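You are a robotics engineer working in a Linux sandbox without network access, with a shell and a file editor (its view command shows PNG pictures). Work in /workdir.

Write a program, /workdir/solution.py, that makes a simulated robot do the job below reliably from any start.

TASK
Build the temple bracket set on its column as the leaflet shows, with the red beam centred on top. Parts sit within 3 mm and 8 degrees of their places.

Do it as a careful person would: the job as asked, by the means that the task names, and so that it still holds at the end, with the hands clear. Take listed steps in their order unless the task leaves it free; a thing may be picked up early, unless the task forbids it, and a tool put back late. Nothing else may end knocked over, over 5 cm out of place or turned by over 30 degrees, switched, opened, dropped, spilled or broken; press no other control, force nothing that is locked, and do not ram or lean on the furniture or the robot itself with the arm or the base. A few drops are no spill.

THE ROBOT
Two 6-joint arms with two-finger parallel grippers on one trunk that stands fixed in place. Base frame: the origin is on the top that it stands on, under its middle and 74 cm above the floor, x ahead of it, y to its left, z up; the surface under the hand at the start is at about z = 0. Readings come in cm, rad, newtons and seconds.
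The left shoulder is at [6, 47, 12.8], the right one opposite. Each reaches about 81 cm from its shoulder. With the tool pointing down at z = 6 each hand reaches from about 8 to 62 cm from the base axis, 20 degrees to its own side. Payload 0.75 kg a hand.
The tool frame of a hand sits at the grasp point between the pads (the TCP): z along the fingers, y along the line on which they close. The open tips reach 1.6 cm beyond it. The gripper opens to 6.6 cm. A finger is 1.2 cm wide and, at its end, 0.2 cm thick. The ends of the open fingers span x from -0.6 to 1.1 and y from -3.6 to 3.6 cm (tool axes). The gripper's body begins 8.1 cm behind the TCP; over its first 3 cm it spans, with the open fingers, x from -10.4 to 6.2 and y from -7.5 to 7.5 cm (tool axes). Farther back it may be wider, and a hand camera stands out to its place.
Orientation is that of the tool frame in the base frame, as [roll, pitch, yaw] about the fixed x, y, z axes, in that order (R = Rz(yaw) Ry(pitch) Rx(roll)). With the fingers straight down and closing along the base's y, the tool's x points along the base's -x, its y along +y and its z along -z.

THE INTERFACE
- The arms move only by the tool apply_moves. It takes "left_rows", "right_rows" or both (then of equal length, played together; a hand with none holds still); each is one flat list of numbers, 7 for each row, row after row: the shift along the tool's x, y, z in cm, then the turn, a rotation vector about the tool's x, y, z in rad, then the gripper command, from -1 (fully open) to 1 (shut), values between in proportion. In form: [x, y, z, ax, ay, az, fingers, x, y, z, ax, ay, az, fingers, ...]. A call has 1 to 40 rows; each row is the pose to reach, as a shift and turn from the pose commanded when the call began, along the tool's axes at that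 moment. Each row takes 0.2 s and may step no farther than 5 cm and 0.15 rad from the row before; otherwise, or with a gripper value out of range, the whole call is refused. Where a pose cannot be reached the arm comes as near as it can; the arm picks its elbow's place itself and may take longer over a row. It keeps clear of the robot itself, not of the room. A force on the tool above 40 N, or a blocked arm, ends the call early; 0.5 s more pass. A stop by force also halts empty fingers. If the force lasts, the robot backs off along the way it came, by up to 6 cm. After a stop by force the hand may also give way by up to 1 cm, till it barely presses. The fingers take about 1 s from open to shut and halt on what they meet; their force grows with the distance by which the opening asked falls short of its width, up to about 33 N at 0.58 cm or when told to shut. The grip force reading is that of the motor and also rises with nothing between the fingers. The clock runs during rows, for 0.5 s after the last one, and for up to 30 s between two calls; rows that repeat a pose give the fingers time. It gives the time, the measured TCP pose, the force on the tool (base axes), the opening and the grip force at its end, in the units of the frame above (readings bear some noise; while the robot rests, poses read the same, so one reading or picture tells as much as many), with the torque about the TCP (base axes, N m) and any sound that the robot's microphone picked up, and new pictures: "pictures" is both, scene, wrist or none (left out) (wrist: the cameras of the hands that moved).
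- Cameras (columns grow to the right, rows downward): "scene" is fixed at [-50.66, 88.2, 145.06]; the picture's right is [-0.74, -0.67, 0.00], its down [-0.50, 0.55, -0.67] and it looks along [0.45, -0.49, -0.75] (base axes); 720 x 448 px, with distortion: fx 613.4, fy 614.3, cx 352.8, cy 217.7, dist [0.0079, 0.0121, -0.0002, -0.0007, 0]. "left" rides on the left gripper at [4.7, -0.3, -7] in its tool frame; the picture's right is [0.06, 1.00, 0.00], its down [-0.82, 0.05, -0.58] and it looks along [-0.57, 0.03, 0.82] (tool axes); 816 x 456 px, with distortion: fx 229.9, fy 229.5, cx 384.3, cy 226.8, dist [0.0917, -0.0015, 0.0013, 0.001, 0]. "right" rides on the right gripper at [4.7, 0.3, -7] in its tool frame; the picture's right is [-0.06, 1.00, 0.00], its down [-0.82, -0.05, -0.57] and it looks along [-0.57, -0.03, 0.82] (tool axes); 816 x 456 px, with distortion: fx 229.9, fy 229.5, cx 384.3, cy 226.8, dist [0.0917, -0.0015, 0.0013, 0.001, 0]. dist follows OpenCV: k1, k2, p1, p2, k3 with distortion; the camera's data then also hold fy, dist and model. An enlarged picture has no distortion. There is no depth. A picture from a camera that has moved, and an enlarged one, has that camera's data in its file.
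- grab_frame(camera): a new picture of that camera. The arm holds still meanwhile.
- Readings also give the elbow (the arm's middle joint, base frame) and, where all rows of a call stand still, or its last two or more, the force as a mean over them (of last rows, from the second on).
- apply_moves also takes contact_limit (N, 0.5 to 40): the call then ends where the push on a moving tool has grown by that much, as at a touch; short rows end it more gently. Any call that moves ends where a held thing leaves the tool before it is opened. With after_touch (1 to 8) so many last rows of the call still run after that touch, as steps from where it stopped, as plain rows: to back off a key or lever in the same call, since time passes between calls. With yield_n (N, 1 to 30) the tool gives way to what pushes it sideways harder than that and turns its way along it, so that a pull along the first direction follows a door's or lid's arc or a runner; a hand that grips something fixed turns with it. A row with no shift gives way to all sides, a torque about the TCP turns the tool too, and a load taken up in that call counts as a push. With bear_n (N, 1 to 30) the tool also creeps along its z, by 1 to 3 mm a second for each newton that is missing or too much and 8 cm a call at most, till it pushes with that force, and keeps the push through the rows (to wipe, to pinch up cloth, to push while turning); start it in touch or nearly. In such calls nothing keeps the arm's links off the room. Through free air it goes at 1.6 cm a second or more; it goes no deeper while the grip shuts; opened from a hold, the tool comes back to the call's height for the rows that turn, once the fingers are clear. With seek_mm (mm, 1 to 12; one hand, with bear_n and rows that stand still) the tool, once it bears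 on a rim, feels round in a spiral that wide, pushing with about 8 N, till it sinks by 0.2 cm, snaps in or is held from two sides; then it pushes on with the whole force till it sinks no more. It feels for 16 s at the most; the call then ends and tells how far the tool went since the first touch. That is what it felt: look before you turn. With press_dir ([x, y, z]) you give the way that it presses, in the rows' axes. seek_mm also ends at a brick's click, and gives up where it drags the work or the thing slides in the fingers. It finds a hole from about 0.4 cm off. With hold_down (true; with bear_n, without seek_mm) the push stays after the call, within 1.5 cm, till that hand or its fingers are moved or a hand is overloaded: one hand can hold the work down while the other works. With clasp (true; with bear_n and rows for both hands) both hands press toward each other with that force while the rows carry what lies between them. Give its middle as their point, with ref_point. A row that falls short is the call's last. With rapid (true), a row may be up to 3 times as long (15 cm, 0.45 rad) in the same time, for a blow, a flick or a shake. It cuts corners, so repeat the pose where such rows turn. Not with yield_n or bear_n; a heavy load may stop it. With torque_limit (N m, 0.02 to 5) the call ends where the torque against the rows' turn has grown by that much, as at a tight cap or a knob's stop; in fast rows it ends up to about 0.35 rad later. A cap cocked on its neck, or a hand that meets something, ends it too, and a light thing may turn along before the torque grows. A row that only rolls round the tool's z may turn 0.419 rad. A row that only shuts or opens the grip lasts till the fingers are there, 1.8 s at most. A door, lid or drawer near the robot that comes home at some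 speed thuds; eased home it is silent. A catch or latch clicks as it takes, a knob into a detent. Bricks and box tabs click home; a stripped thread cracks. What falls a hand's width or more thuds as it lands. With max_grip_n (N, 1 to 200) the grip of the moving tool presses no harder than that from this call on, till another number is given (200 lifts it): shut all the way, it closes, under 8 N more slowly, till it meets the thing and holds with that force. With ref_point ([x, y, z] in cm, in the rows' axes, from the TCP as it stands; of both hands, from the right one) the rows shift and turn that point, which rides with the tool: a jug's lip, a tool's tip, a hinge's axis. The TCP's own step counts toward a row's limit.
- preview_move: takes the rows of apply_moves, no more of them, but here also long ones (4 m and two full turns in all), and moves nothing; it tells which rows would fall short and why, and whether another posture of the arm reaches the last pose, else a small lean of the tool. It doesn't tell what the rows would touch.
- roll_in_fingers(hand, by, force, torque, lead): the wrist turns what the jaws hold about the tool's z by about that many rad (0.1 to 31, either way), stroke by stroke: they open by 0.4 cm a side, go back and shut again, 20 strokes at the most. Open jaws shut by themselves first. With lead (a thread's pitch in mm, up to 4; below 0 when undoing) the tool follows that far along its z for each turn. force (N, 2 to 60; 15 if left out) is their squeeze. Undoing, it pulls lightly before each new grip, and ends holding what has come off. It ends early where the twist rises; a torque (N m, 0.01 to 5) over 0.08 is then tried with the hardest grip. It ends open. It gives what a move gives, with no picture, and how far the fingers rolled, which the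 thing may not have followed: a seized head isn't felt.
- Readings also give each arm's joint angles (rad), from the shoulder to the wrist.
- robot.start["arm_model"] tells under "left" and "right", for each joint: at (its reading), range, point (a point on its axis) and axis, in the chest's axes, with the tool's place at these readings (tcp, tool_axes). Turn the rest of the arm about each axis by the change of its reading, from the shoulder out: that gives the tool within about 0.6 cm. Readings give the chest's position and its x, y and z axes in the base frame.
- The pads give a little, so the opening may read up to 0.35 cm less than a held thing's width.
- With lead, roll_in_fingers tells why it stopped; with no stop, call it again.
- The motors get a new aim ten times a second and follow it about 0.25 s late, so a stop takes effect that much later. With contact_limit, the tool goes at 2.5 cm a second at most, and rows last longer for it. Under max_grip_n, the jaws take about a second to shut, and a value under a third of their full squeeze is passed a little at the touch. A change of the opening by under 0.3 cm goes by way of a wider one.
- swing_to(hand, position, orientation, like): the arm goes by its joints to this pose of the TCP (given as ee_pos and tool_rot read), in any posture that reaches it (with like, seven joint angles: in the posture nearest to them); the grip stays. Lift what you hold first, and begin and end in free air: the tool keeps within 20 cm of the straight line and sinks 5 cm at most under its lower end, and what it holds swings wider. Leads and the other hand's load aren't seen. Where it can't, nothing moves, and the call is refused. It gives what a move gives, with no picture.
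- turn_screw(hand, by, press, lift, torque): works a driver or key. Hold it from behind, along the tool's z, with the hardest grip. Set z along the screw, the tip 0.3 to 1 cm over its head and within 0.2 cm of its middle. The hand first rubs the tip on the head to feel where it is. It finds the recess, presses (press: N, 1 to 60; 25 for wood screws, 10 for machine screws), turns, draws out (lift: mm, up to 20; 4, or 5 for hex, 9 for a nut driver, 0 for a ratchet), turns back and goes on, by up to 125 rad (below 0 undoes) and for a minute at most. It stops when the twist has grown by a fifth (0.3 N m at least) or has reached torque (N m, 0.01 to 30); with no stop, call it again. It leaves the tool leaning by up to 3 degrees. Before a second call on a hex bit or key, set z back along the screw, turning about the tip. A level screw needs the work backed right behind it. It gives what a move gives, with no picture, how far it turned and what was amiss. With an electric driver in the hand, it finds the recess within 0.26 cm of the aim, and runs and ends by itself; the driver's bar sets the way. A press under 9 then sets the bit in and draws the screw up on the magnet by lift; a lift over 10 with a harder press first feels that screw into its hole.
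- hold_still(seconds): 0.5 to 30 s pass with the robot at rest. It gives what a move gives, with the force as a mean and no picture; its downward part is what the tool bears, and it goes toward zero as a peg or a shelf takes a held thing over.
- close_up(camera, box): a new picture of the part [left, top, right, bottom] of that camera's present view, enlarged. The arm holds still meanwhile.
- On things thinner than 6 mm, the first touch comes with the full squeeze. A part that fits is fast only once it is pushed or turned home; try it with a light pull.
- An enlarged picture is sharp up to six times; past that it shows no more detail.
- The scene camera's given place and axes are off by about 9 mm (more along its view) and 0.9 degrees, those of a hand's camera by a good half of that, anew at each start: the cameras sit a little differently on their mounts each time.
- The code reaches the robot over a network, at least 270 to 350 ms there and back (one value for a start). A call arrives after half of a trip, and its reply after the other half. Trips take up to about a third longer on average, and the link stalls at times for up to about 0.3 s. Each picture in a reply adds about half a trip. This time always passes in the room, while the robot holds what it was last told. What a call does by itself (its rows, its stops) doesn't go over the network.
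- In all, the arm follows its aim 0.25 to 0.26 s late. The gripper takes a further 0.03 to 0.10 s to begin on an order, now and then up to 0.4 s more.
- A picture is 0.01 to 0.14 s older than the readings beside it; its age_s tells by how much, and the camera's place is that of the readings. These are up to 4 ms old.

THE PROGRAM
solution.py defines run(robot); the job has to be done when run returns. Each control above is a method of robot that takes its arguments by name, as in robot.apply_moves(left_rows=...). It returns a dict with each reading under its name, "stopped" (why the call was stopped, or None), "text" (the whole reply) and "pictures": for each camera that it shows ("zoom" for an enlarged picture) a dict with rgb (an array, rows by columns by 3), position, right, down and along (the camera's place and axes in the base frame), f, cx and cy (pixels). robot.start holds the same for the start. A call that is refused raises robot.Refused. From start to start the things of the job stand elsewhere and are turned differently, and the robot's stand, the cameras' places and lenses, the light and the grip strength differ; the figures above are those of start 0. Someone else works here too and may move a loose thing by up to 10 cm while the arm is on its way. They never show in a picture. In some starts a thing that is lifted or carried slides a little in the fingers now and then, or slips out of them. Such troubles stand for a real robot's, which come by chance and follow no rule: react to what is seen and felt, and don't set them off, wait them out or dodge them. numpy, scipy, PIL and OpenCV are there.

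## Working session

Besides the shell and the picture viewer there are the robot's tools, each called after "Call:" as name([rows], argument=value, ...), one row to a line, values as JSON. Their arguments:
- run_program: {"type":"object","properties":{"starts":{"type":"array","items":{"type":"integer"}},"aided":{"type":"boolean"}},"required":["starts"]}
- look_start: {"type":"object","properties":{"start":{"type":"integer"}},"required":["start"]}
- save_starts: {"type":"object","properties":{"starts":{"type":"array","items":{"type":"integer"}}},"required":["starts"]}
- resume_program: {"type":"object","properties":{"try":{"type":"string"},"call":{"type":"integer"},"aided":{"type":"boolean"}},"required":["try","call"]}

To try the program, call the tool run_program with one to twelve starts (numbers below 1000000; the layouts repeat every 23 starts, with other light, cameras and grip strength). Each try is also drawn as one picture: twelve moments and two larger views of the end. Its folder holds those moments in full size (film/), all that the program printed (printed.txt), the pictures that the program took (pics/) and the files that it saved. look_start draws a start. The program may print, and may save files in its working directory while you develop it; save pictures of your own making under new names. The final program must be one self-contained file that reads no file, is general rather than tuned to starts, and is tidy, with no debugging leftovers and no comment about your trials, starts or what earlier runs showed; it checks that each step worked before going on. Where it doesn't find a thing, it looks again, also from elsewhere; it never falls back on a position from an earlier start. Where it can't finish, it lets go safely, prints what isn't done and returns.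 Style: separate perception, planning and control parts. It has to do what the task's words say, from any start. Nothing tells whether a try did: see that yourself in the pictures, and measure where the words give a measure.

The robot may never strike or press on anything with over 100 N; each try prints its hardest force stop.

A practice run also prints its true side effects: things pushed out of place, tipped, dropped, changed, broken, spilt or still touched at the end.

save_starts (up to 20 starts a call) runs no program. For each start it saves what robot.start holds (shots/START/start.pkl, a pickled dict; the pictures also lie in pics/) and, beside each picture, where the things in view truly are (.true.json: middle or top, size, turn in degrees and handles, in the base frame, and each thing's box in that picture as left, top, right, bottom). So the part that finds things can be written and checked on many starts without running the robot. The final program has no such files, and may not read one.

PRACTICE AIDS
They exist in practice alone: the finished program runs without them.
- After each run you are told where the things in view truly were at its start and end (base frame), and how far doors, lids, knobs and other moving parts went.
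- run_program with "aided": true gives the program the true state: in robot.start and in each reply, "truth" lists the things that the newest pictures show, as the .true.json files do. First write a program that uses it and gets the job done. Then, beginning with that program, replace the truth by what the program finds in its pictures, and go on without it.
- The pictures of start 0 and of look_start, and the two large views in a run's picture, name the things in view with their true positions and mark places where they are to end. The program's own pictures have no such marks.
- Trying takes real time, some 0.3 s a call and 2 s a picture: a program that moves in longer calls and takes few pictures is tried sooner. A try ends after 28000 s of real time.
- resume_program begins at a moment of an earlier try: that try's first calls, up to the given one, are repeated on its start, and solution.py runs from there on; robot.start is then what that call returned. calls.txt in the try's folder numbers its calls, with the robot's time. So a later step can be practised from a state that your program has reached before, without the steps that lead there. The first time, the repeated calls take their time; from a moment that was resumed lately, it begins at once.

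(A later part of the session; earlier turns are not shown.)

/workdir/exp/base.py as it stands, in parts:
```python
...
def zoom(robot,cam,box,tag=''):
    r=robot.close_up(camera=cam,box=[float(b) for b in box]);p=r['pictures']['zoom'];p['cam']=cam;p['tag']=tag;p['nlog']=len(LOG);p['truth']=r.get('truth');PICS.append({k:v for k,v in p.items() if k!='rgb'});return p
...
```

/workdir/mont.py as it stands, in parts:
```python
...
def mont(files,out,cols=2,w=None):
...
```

```bash
cd /workdir && ls && ls runs src exp v && cat src/a_head.py && cat exp/base.py
```

```text
all_truth.txt
an1.py
colstat.py
dimfit.py
dimfit2.py
dimfit3.py
exp
mont.py
pics
plot_layouts.py
runs
shots
solution.py
src
start0
v
exp:
base.py
e1.py
e2.py
e3.py
e4.py

runs:
003_start6
004_start6
004_start7
005_start7
006_start7
007_start0
007_start1
007_start12
007_start2
007_start4
007_start8

src:
a_head.py

v:
a.png
b.png
beam.png
c.png
col.png
d.png
large.png
layouts.png
lb.png
lr.png
sb.png
scenes0.png
scenes12.png
scenes18.png
scenes6.png
small.png
sr.png
"""Builds the temple bracket set on its column.

Lengths are in cm, angles in rad, poses are 4 x 4 matrices in the base frame.
The file has four parts: geometry, perception, planning and control.
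"""
import itertools
from dataclasses import dataclass

import cv2
import numpy as np
from scipy.ndimage import gaussian_filter1d
from scipy.spatial import ConvexHull
from scipy.spatial.transform import Rotation

# ======================================================================
# Geometry
# ======================================================================

UP = np.array([0.0, 0.0, 1.0])


def rot(vector):
    return cv2.Rodrigues(np.asarray(vector, float))[0]


def rotvec(matrix):
    return Rotation.from_matrix(matrix).as_rotvec()


def rot_x(angle):
    return rot([angle, 0, 0])


def rot_y(angle):
    return rot([0, angle, 0])


def rot_z(angle):
    return rot([0, 0, angle])


def pose(position=(0, 0, 0), rotation=None):
    result = np.eye(4)
    result[:3, 3] = position
    if rotation is not None:
        result[:3, :3] = rotation
    return result


def upright(x, y, z, yaw):
    return pose((x, y, z), rot_z(yaw))


def inverse(frame):
    return pose(-frame[:3, :3].T @ frame[:3, 3], frame[:3, :3].T)


def carry(frame, points):
    """Points given in a frame, expressed in the frame's parent."""
    return np.asarray(points, float) @ frame[:3, :3].T + frame[:3, 3]


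def shifted(frame, shift):
    return pose(frame[:3, 3] + shift, frame[:3, :3])


def moved(frame, step):
    """The frame after a shift and a turn about its origin, both in base axes."""
    return pose(frame[:3, 3] + step[:3], rot(step[3:]) @ frame[:3, :3])


def difference(frame, origin):
    """The step for which moved(origin, step) is the frame."""
    return np.r_[frame[:3, 3] - origin[:3, 3], rotvec(frame[:3, :3] @ origin[:3, :3].T)]


def offset_from(frame, origin):
    """Shift and turn of a frame from another, in the axes of the other."""
    return difference(inverse(origin) @ frame, np.eye(4))


def yaw_of(frame):
    return np.arctan2(frame[1, 0], frame[0, 0])


def tilt_of(frame):
    return np.arccos(np.clip(frame[2, 2], -1, 1))


def wrap(angle, period=2 * np.pi):
    return (angle + period / 2) % period - period / 2


def length(vector):
    return np.linalg.norm(vector, axis=-1)


def skew(v):
    return np.array([[0, -v[2], v[1]], [v[2], 0, -v[0]], [-v[1], v[0], 0]])


import numpy as np, cv2, pickle, time, os
from scipy.spatial.transform import Rotation as Rot
def rot(v): return cv2.Rodrigues(np.asarray(v,float))[0]
def rotvec(R): return Rot.from_matrix(R).as_rotvec()
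def pose(R=None,p=(0,0,0)):
    T=np.eye(4)
    if R is not None: T[:3,:3]=R
    T[:3,3]=p
    return T
def inv(T): return pose(T[:3,:3].T,-T[:3,:3].T@T[:3,3])
def Rz(a): return rot([0,0,a])
def Ry(a): return rot([0,a,0])
def Rx(a): return rot([a,0,0])
DOWN=np.diag([-1.,1,-1])
UP,FORE,HAND,BEND=30.585,30.0,19.97,0.196
def fk(q,side):
    s=np.array([6,47 if side=='left' else -47,12.8])
    R=Rz(q[0])@Ry(q[1]); e=s+R@Ry(BEND)@[0,0,UP]
    R=R@Ry(q[2]); w=e+R@[0,0,FORE]
    R=R@Rz(q[3])@Ry(q[4])@Rz(q[5])
    return pose(R,w+R@[0,0,HAND])
def ik(T,side):
    s=np.array([6,47 if side=='left' else -47,12.8])
    w=T[:3,3]-T[:3,2]*HAND-s
    d=np.linalg.norm(w)
    if d>UP+FORE-1e-6: return None
    q0=np.arctan2(w[1],w[0]); a=np.arctan2(np.hypot(w[0],w[1]),w[2])
    b=np.arccos((UP**2+d*d-FORE**2)/(2*UP*d)); c=np.arccos((UP**2+FORE**2-d*d)/(2*UP*FORE))
    q1=a-b-BEND; q2=np.pi-c+BEND
    R=(Rz(q0)@Ry(q1+q2)).T@T[:3,:3]
    q4=np.arccos(np.clip(R[2,2],-1,1)); q3=np.arctan2(R[1,2],R[0,2]); q5=np.arctan2(R[2,1],-R[2,0])
    return np.array([q0,q1,q2,q3,q4,q5])
def readpose(r,side): return pose(Rot.from_euler('xyz',r[side+'_tool_rot']).as_matrix(),r[side+'_ee_pos'])
def readq(r,side):
    q=np.array(r[side+'_joint angles'])[[0,1,3,4,5,6]]
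    return q*([-1,1,1,-1,1,-1] if side=='left' else 1)
LOG=[]
class Arm:
    def __init__(s,robot,side):
        s.robot=robot;s.side=side;s.cmd=readpose(robot.start,side);s.T=s.cmd.copy();s.grip=-1.;s.r=robot.start
    def rows(s,poses,grips=None,tag='',**kw):
        rows=[]
        for i,P in enumerate(poses):
            D=inv(s.cmd)@P
            rows+=[*map(float,D[:3,3]),*map(float,rotvec(D[:3,:3])),float(s.grip if grips is None else grips[i])]
        r=s.robot.apply_moves(**{s.side+'_rows':rows},**kw)
        if grips is not None: s.grip=grips[-1]
        s.cmd=poses[-1].copy();s.T=readpose(r,s.side);s.r=r
        LOG.append(dict(side=s.side,tag=tag,cmd=s.cmd.copy(),T=s.T.copy(),r={k:v for k,v in r.items() if k!='pictures'}))
        if r['stopped']: print('STOP',r['text']); s.cmd=s.T.copy()
        return r
    def go(s,T,v=3.,w=0.13,hold=0,**kw):
        d=T[:3,3]-s.cmd[:3,3]; rv=rotvec(T[:3,:3]@s.cmd[:3,:3].T)
        n=max(1,int(np.ceil(max(np.linalg.norm(d)/v,np.linalg.norm(rv)/w))))
        P=[pose(rot(rv*i/n)@s.cmd[:3,:3],s.cmd[:3,3]+d*i/n) for i in range(1,n+1)]+[T]*hold
        for k in range(0,len(P),40): r=s.rows(P[k:k+40],**kw)
        return r
    def fingers(s,width,n=1,**kw):
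        return s.rows([s.cmd]*n,[1-2*width/6.6]*n,**kw)
PICS=[]
def zoom(robot,cam,box,tag=''):
    r=robot.close_up(camera=cam,box=[float(b) for b in box]);p=r['pictures']['zoom'];p['cam']=cam;p['tag']=tag;p['nlog']=len(LOG);p['truth']=r.get('truth');PICS.append({k:v for k,v in p.items() if k!='rgb'});return p
def frame(robot,cam,tag=''):
    r=robot.grab_frame(camera=cam);p=r['pictures'][cam];p['cam']=cam;p['tag']=tag;p['nlog']=len(LOG);p['truth']=r.get('truth');PICS.append({k:v for k,v in p.items() if k!='rgb'});return p
def campose(p): return pose(np.array([p['right'],p['down'],p['along']]).T,p['position'])
def project(p,X,C=None):
    C=campose(p) if C is None else C
    Xc=(np.atleast_2d(X)-C[:3,3])@C[:3,:3]
    K=np.array([[p['f'],0,p['cx']],[0,p.get('fy',p['f']),p['cy']],[0,0,1.]])
    return cv2.projectPoints(Xc,np.zeros(3),np.zeros(3),K,np.array(p.get('dist',np.zeros(5)),float))[0][:,0]
def zoom_at(robot,cam,X,k,arms=None,tag=''):
    p=robot.start['pictures'][cam];C=campose(p)
    if cam!='scene': C=arms[cam].T@inv(readpose(robot.start,cam))@C
    u=project(p,np.array(X,float),C)[0];H,W=p['rgb'].shape[:2];w=W/k/2;h=H/k/2
    u=np.clip(u,[w,h],[W-w,H-h])
    return zoom(robot,cam,[u[0]-w,u[1]-h,u[0]+w,u[1]+h],tag)
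def save(): pickle.dump(dict(log=LOG,pics=PICS),open('data.pkl','wb'))
```

```bash
cd /workdir && cat dimfit.py && cat mont.py && cat exp/e4.py && ls runs/007_start0 runs/007_start0/pics && cat runs/007_start0/pics/*1_zoom.json
```

```text
"""dev: fit the part dimensions from hand-annotated corners refined by edges"""
import sys,pickle,glob,json
exec(open('src/a_head.py').read())
from scipy.optimize import least_squares
def loadpic(run,n):
    f=glob.glob(f'runs/{run}/pics/{n:03d}_zoom.png')[0];d=json.load(open(f[:-3]+'json'))
    d['bgr']=cv2.imread(f);d['C']=pose(d['position'],Rotation.from_matrix(np.array([d['right'],d['down'],d['along']]).T).as_matrix());return d
def proj(d,X): return X[:,:2]/X[:,2:]*d['f']+[d['cx'],d['cy']]
def hull_edges(V):
    h=ConvexHull(V);E=[]
    for i,(s,nb) in enumerate(zip(h.simplices,h.neighbors)):
        for k,j in enumerate(nb):
            if j>i:
                c=h.equations[i,:3]@h.equations[j,:3]
                if c<0.9995: E.append((*np.delete(s,k),h.equations[i,:3],h.equations[j,:3],c))
    return E,h.equations
def cast(solids,o,D):
    best=np.full(len(D),1e9);N=np.zeros((len(D),3));M=np.full(len(D),-1)
    for eq,m in solids:
        den=D@eq[:,:3].T;t=-(eq[:,:3]@o+eq[:,3])/np.where(abs(den)<1e-12,1e-12,den)
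        te=np.where(den<0,t,-1e9);k=te.argmax(1);te=te.max(1);tx=np.where(den>=0,t,1e9).min(1)
        h=(te<tx)&(te<best)&(te>0);best[h]=te[h];N[h]=eq[k[h],:3];M[h]=m
    return best,N,M
def samples(shape,T,d,mask=None,sharp=0.8):
    o=inverse(T)[:3,3];S=[];sol=[];off=0
    for V,m in shape:
        E,eq=hull_edges(V);sol.append((eq,m))
        for a,b,n1,n2,c in E:
            f1=n1@(o-V[a])>0;f2=n2@(o-V[a])>0
            if f1!=f2 or (f1 and c<sharp):
                X=carry(T,V[[a,b]])
                if X[:,2].min()<1: continue
                u=proj(d,X);n=int(length(u[0]-u[1])/4)
                S+=[(a+off,b+off,(i+.5)/n) for i in range(n)]
        off+=len(V)
    S=np.array(S);a=S[:,0].astype(int);b=S[:,1].astype(int);t=S[:,2:]
    V=carry(T,np.vstack([v for v,m in shape]));X=V[a]*(1-t)+V[b]*t
    u=proj(d,X);tg=proj(d,X+1e-3*(V[b]-V[a]))-u;tg/=length(tg)[:,None];n=tg@[[0,1],[-1,0]]
    res=[cast(sol,o,np.c_[(u+s*n-[d['cx'],d['cy']])/d['f'],np.ones(len(u))]@T[:3,:3]) for s in(-.3,.3)]
    z=np.minimum(res[0][0],res[1][0])
    H,W=d['bgr'].shape[:2]
    ok=(abs(z-X[:,2])<0.08)&((abs(res[0][0]-res[1][0])>0.3)|((res[0][1]*res[1][1]).sum(1)<sharp)|(res[0][2]!=res[1][2]))&(u>8).all(1)&(u<[W-8,H-8]).all(1)
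    return a[ok],b[ok],t[ok],u[ok],n[ok],(res[0][2]!=res[1][2])[ok]
def search(d,u,n,R):
    s=np.arange(-R-3,R+3.1,.5);tg=n@[[0,1],[-1,0]];im=d['bgr'].astype(np.float32);P=0
    for k in(-2,-1,0,1,2):
        xy=(u[:,None]+s[None,:,None]*n[:,None]+k*tg[:,None]).astype(np.float32)
        P=P+cv2.remap(im,xy[...,0],xy[...,1],cv2.INTER_CUBIC,borderMode=cv2.BORDER_REPLICATE)/5
    g=length(gaussian_filter1d(P,1.5,axis=1,order=1))*2
    pk=(g>np.roll(g,1,1))&(g>=np.roll(g,-1,1))
    k=(g*pk*np.exp(-.5*(s/R*1.5)**2)*(abs(s)<=R)).argmax(1).clip(1,len(s)-2);i=np.arange(len(u))
    sub=.5*(g[i,k-1]-g[i,k+1])/(g[i,k-1]-2*g[i,k]+g[i,k+1]-1e-9)
    return u+n*(s[k]+.5*sub.clip(-1,1))[:,None],np.clip(g[i,k]/12,0,1)
def fit(make,par,free,views,name,Rs=(14,10,7,5,4,3,3,2,2),nfix=3):
    par=dict(par)
    for it,R in enumerate(Rs):
        fr=free if it>=nfix else []
        shape=make(par);obs=[]
        for d in views:
            a,b,t,u,n,sil=samples(shape,d['T'],d);q,w=search(d,u,n,R);obs.append((a,b,t,q,n,w*np.where(sil,1,.6)))
        def res(x):
            p=dict(par);p.update(zip(fr,x[:len(fr)]));V0=np.vstack([v for v,m in make(p)]);out=[(x[:len(fr)]-[par[k] for k in fr])*5]
            for i,(d,(a,b,t,q,n,w)) in enumerate(zip(views,obs)):
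                dx=x[len(fr)+6*i:][:6]
                V=carry(moved(d['T'],dx),V0);out+=[((proj(d,V[a]*(1-t)+V[b]*t)-q)*n).sum(1)*w,dx*[1,1,1,20,20,20]*R]
            return np.concatenate(out)
        r=least_squares(res,np.r_[[par[k] for k in fr],np.zeros(6*len(views))],loss='cauchy',f_scale=R/5,max_nfev=12)
        par.update(zip(fr,r.x))
        for i,d in enumerate(views): d['T']=moved(d['T'],r.x[len(fr)+6*i:][:6])
    print(name,{k:round(float(v),3) for k,v in par.items()},'med res',np.median(abs(r.fun)))
    ims=[]
    for d in views:
        a,b,t,u,n,sil=samples(make(par),d['T'],d)
        lo=np.maximum(u.min(0)-12,0).astype(int);hi=(u.max(0)+12).astype(int);k=min(600/(hi-lo)[0],450/(hi-lo)[1])
        im=cv2.resize((255*(d['bgr'][lo[1]:hi[1],lo[0]:hi[0]]/255.)**.7).astype(np.uint8),None,fx=k,fy=k,interpolation=cv2.INTER_CUBIC)
        for p in (u-lo+.5)*k-.5: cv2.circle(im,(int(p[0]*16),int(p[1]*16)),12,(255,0,0),-1,cv2.LINE_AA,4)
        ims.append(im)
        W=d['C']@d['T'];print('  ',np.round(W[:3,3],2),'yaw %.1f'%np.degrees(yaw_of(W)),'up',np.round(np.degrees(W[:2,2]),1))
    from mont import mont
    mont(ims,f'v/{name}.png',3)
    return par
def ring(h,z,x=0): return [(x+i*h,j*h,z) for i in(-1,1) for j in(-1,1)]
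def box(x0,x1,y0,y1,z0,z1): return np.array(list(itertools.product((x0,x1),(y0,y1),(z0,z1))),float)
def pnp(run,n,pts,uv):
    d=loadpic(run,n);K=np.array([[d['f'],0,d['cx']],[0,d['f'],d['cy']],[0,0,1]])
    ok,rv,tv=cv2.solvePnP(np.array(pts,float),np.array(uv,float),K,None,flags=cv2.SOLVEPNP_SQPNP)
    d['T']=pose(tv[:,0],rot(rv[:,0]));return d
def guess(run,n,W,pts=None,uv=None):
    d=loadpic(run,n);T=inverse(d['C'])@W
    if pts is not None:
        r=least_squares(lambda x:np.r_[(proj(d,carry(moved(T,x),pts))-uv).ravel(),x*[1,1,1,20,20,20]],np.zeros(6));T=moved(T,r.x)
    d['T']=T;return d
def small(p):
    return [(np.array(ring(p['b'],0)+ring(p['m'],p['zm'])+ring(p['h'],p['zs'])+ring(p['h'],p['fl'])),0)]+[(box(-p['h'],p['h'],s*p['c'],s*p['h'],p['fl']-.01,p['top']),0) for s in(-1,1)]
def large(p):
    return small(p)[:1]+[(box(t*p['c'],t*p['h'],s*p['c'],s*p['h'],p['fl']-.01,p['top']),0) for s in(-1,1) for t in(-1,1)]
A='005_start7';B='006_start7';C='003_start6';rad=np.radians
if __name__=='__main__':
    h=1.55
    V=[guess(A,21,upright(31.2,-50.6,0,rad(-5)),[(-h,-h,2.3),(-h,h,2.3),(h,h,2.3),(h,-h,2.3)],[(355,72),(577,206),(444,384),(244,286)]),
       guess(A,25,upright(31.2,-50.6,0,rad(-5)),[(-h,-h,2.3),(-h,h,2.3),(h,h,2.3),(h,-h,2.3)],[(258,240),(477,194),(517,333),(325,368)]),
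       pnp(A,74,[(-h,-h,2.3),(-h,h,2.3),(-1.15,-1.15,0),(-1.15,1.15,0),(h,-.95,2.3)],[(319,188),(450,198),(346,94),(440,101),(354,186)]),
       guess(C,7,upright(30,-7.7,0,rad(38)),[(0,0,1.2)],[(304,110)]),guess(C,7,upright(22.2,-10.6,0,rad(82)),[(0,0,1.2)],[(513,190)])]
    fit(small,dict(b=1.15,m=1.42,zm=.5,h=1.55,zs=.9,fl=1.3,c=.95,top=2.3),['b','m','zm','zs','fl','c','top'],V,'small')
    h=2.85;top=[(-h,-h,3.5),(-h,h,3.5),(h,h,3.5),(h,-h,3.5)]
    V=[pnp(A,60,top,[(254,195),(558,192),(551,363),(302,363)]),pnp(A,57,top[:3]+[(h,-.95,3.5)],[(351,69),(588,245),(430,418),(297,343)]),
       pnp(B,54,top[:2]+[(-.95,h,3.5),(-.95,-h,3.5),(.95,-h,3.5)],[(214,198),(589,216),(563,320),(234,304),(253,387)]),
       pnp(B,57,top[:2]+[(-2.2,-2.2,0),(-2.2,2.2,0),(h,-.95,2),(h,.95,2)],[(327,292),(618,297),(371,120),(577,122),(433,222),(510,223)]),
       guess(C,7,upright(23.7,-.3,0,rad(79)),[(0,0,2)],[(278,312)])]
    fit(large,dict(b=2.2,m=2.65,zm=.8,h=2.85,zs=1.4,fl=2.,c=.95,top=3.5),['b','m','zm','zs','fl','c','top'],V,'large')
    from mont import mont
    mont(['v/small.png','v/large.png'],'v/a.png',1,1400)
import sys,cv2,numpy as np
def mont(files,out,cols=2,w=None):
    ims=[cv2.imread(f) if isinstance(f,str) else f for f in files]
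    if w: ims=[cv2.resize(i,(w,int(i.shape[0]*w/i.shape[1])),interpolation=cv2.INTER_AREA) for i in ims]
    H=max(i.shape[0] for i in ims);W=max(i.shape[1] for i in ims)
    rows=(len(ims)+cols-1)//cols
    M=np.zeros((rows*H,cols*W,3),np.uint8)
    for k,i in enumerate(ims):
        i=i.copy()
        if isinstance(files[k],str): cv2.putText(i,files[k].split('/')[-1][:-4],(3,14),0,0.5,(0,255,0),1)
        M[k//cols*H:k//cols*H+i.shape[0],k%cols*W:k%cols*W+i.shape[1]]=i
    cv2.imwrite(out,M)
if __name__=='__main__':
    mont(sys.argv[4:],sys.argv[1],int(sys.argv[2]),int(sys.argv[3]) or None)
def run(robot):
    R=Arm(robot,'right');L=Arm(robot,'left');arms={'right':R,'left':L}
    if L.T[1,3]<30: L.go(pose(DOWN,[33,40,26]),v=4.5)
    L.go(pose(Rz(0.7)@DOWN,[26,64,24]),v=4.5)
    p=robot.start['pictures']['scene']
    for y0,y1 in((-82,-38),(-44,2),(-4,42)):
        u=project(p,np.array([(x,y,0.) for x in(2,72) for y in(y0,y1)]))
        lo=np.clip(u.min(0),0,[720,448]);hi=np.clip(u.max(0),0,[720,448])
        zoom(robot,'scene',[*lo,*hi],'survey')
    for s in arms: zoom(robot,s,[180,90,588,318],'fing')
    save()
runs/007_start0:
calls.txt
data.pkl
film
film.png
pics
printed.txt
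solution.py

runs/007_start0/pics:
000_left.json
000_left.png
000_right.json
000_right.png
000_scene.json
000_scene.png
003_zoom.json
003_zoom.png
005_zoom.json
005_zoom.png
006_zoom.json
006_zoom.png
007_zoom.json
007_zoom.png
008_zoom.json
008_zoom.pngcat: 'runs/007_start0/pics/*1_zoom.json': No such file or directory
```

```bash
cd /workdir && ls runs/007_start*/pics/*zoom.png | head -40; python3 mont.py v/a.png 2 720 runs/007_start0/pics/000_scene.png runs/007_start0/pics/00[356]_zoom.png runs/007_start0/pics/00[78]_zoom.png; cat runs/007_start0/pics/005_zoom.json; cat runs/007_start0/pics/000_right.json; cat runs/007_start0/calls.txt
```

```text
runs/007_start0/pics/003_zoom.png
runs/007_start0/pics/005_zoom.png
runs/007_start0/pics/006_zoom.png
runs/007_start0/pics/007_zoom.png
runs/007_start0/pics/008_zoom.png
runs/007_start1/pics/003_zoom.png
runs/007_start1/pics/004_zoom.png
runs/007_start1/pics/006_zoom.png
runs/007_start1/pics/007_zoom.png
runs/007_start1/pics/008_zoom.png
runs/007_start12/pics/002_zoom.png
runs/007_start12/pics/003_zoom.png
runs/007_start12/pics/004_zoom.png
runs/007_start12/pics/005_zoom.png
runs/007_start12/pics/006_zoom.png
runs/007_start2/pics/002_zoom.png
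runs/007_start2/pics/003_zoom.png
runs/007_start2/pics/004_zoom.png
runs/007_start2/pics/005_zoom.png
runs/007_start2/pics/006_zoom.png
runs/007_start4/pics/004_zoom.png
runs/007_start4/pics/005_zoom.png
runs/007_start4/pics/006_zoom.png
runs/007_start4/pics/007_zoom.png
runs/007_start4/pics/008_zoom.png
runs/007_start8/pics/003_zoom.png
runs/007_start8/pics/004_zoom.png
runs/007_start8/pics/006_zoom.png
runs/007_start8/pics/007_zoom.png
runs/007_start8/pics/008_zoom.png
{"position": [-50.66, 88.2, 145.06], "right": [-0.738, -0.6747, 0.0], "down": [-0.5032, 0.5504, -0.6662], "along": [0.4495, -0.4917, -0.7458], "f": 1520.0, "cx": 285.3, "cy": 252.1, "age_s": 0.069}{"position": [35.37, -26.66, 29.74], "right": [0.0543, 0.9985, -0.007], "down": [0.822, -0.0407, 0.568], "along": [0.5668, -0.0366, -0.823], "f": 229.9, "cx": 384.3, "cy": 226.8, "fy": 229.5, "dist": [0.0917, -0.0015, 0.0013, 0.001, 0], "model": "radial", "age_s": 0.034}1 2.5 s apply_moves
2 4.7 s apply_moves
3 5.0 s close_up
4 5.5 s close_up
5 6.0 s close_up
6 6.6 s close_up
7 7.1 s close_up
```

View /workdir/v/a.png

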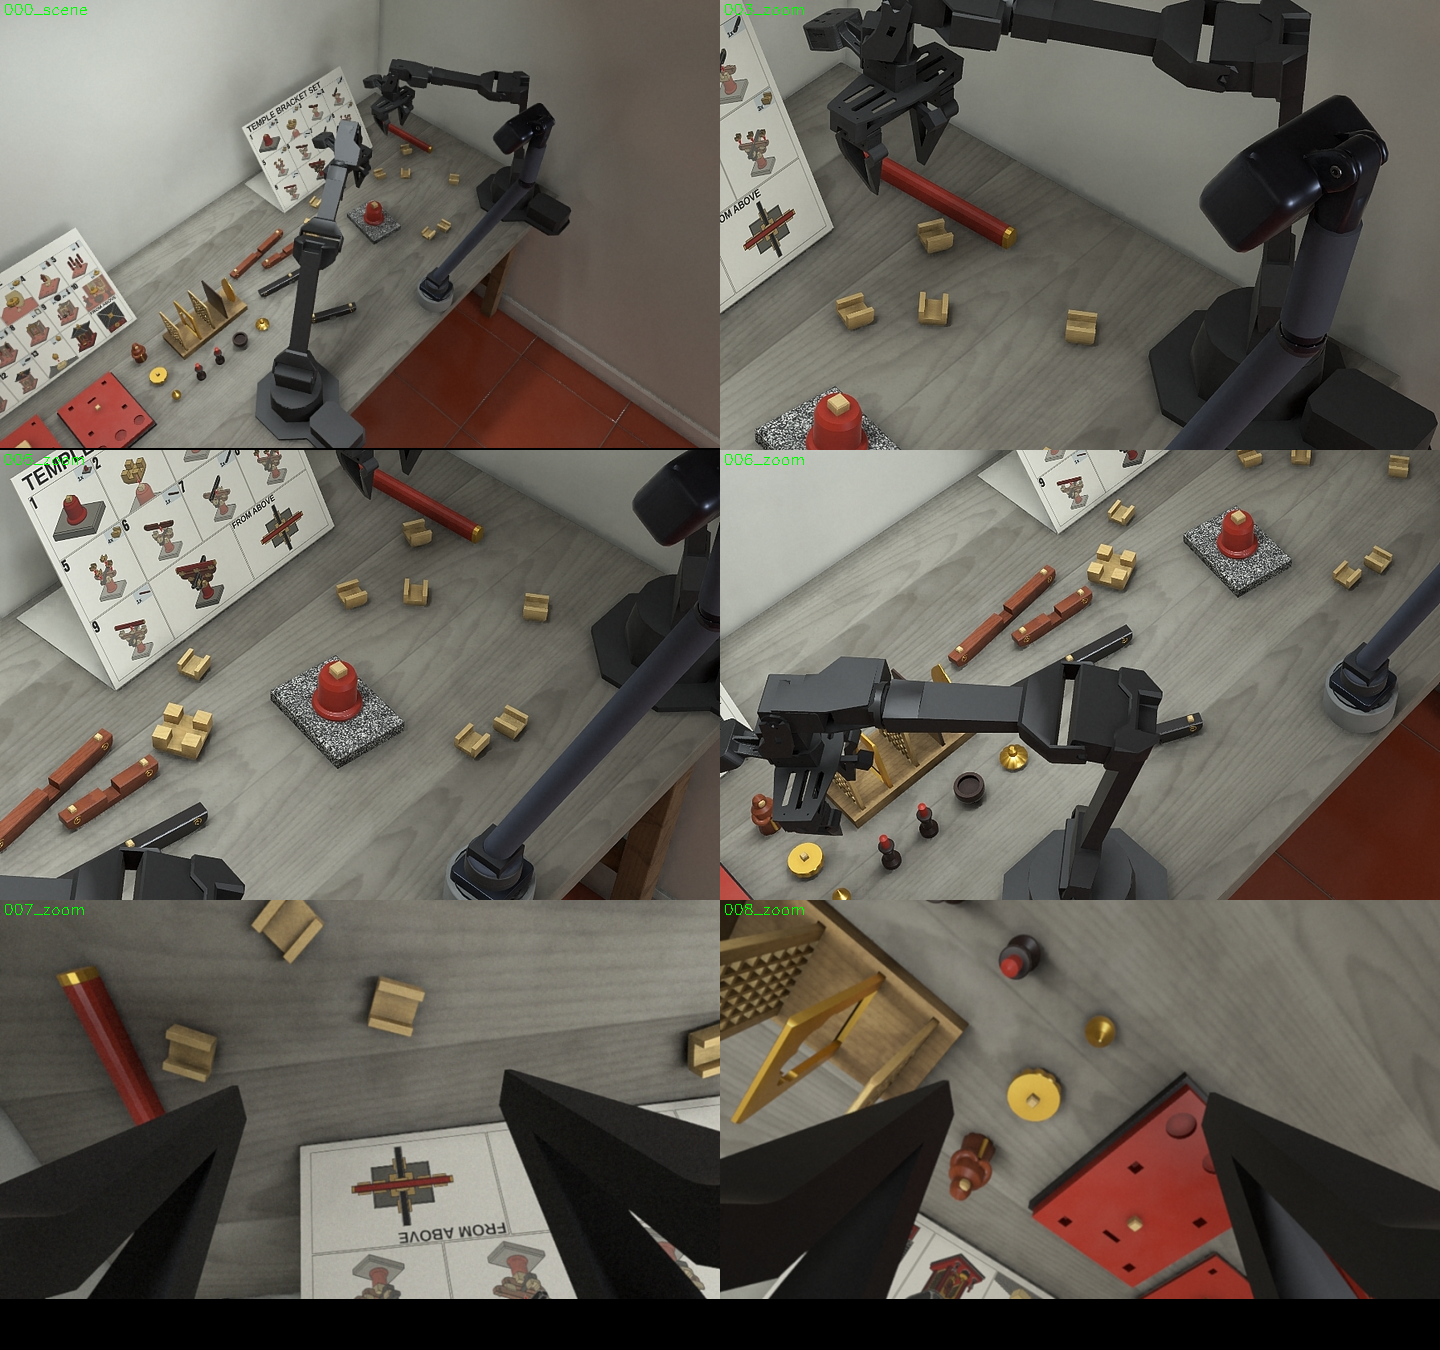

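```bash
cd /workdir && python3 - <<'E'
import glob
from mont import mont
fs=[]
for s in (1,2,4,8,12):
    fs+=sorted(glob.glob(f'runs/007_start{s}/pics/*zoom.png'))[:3]
mont(fs,'v/a.png',3,560)
E
```

```text
(no output)
```

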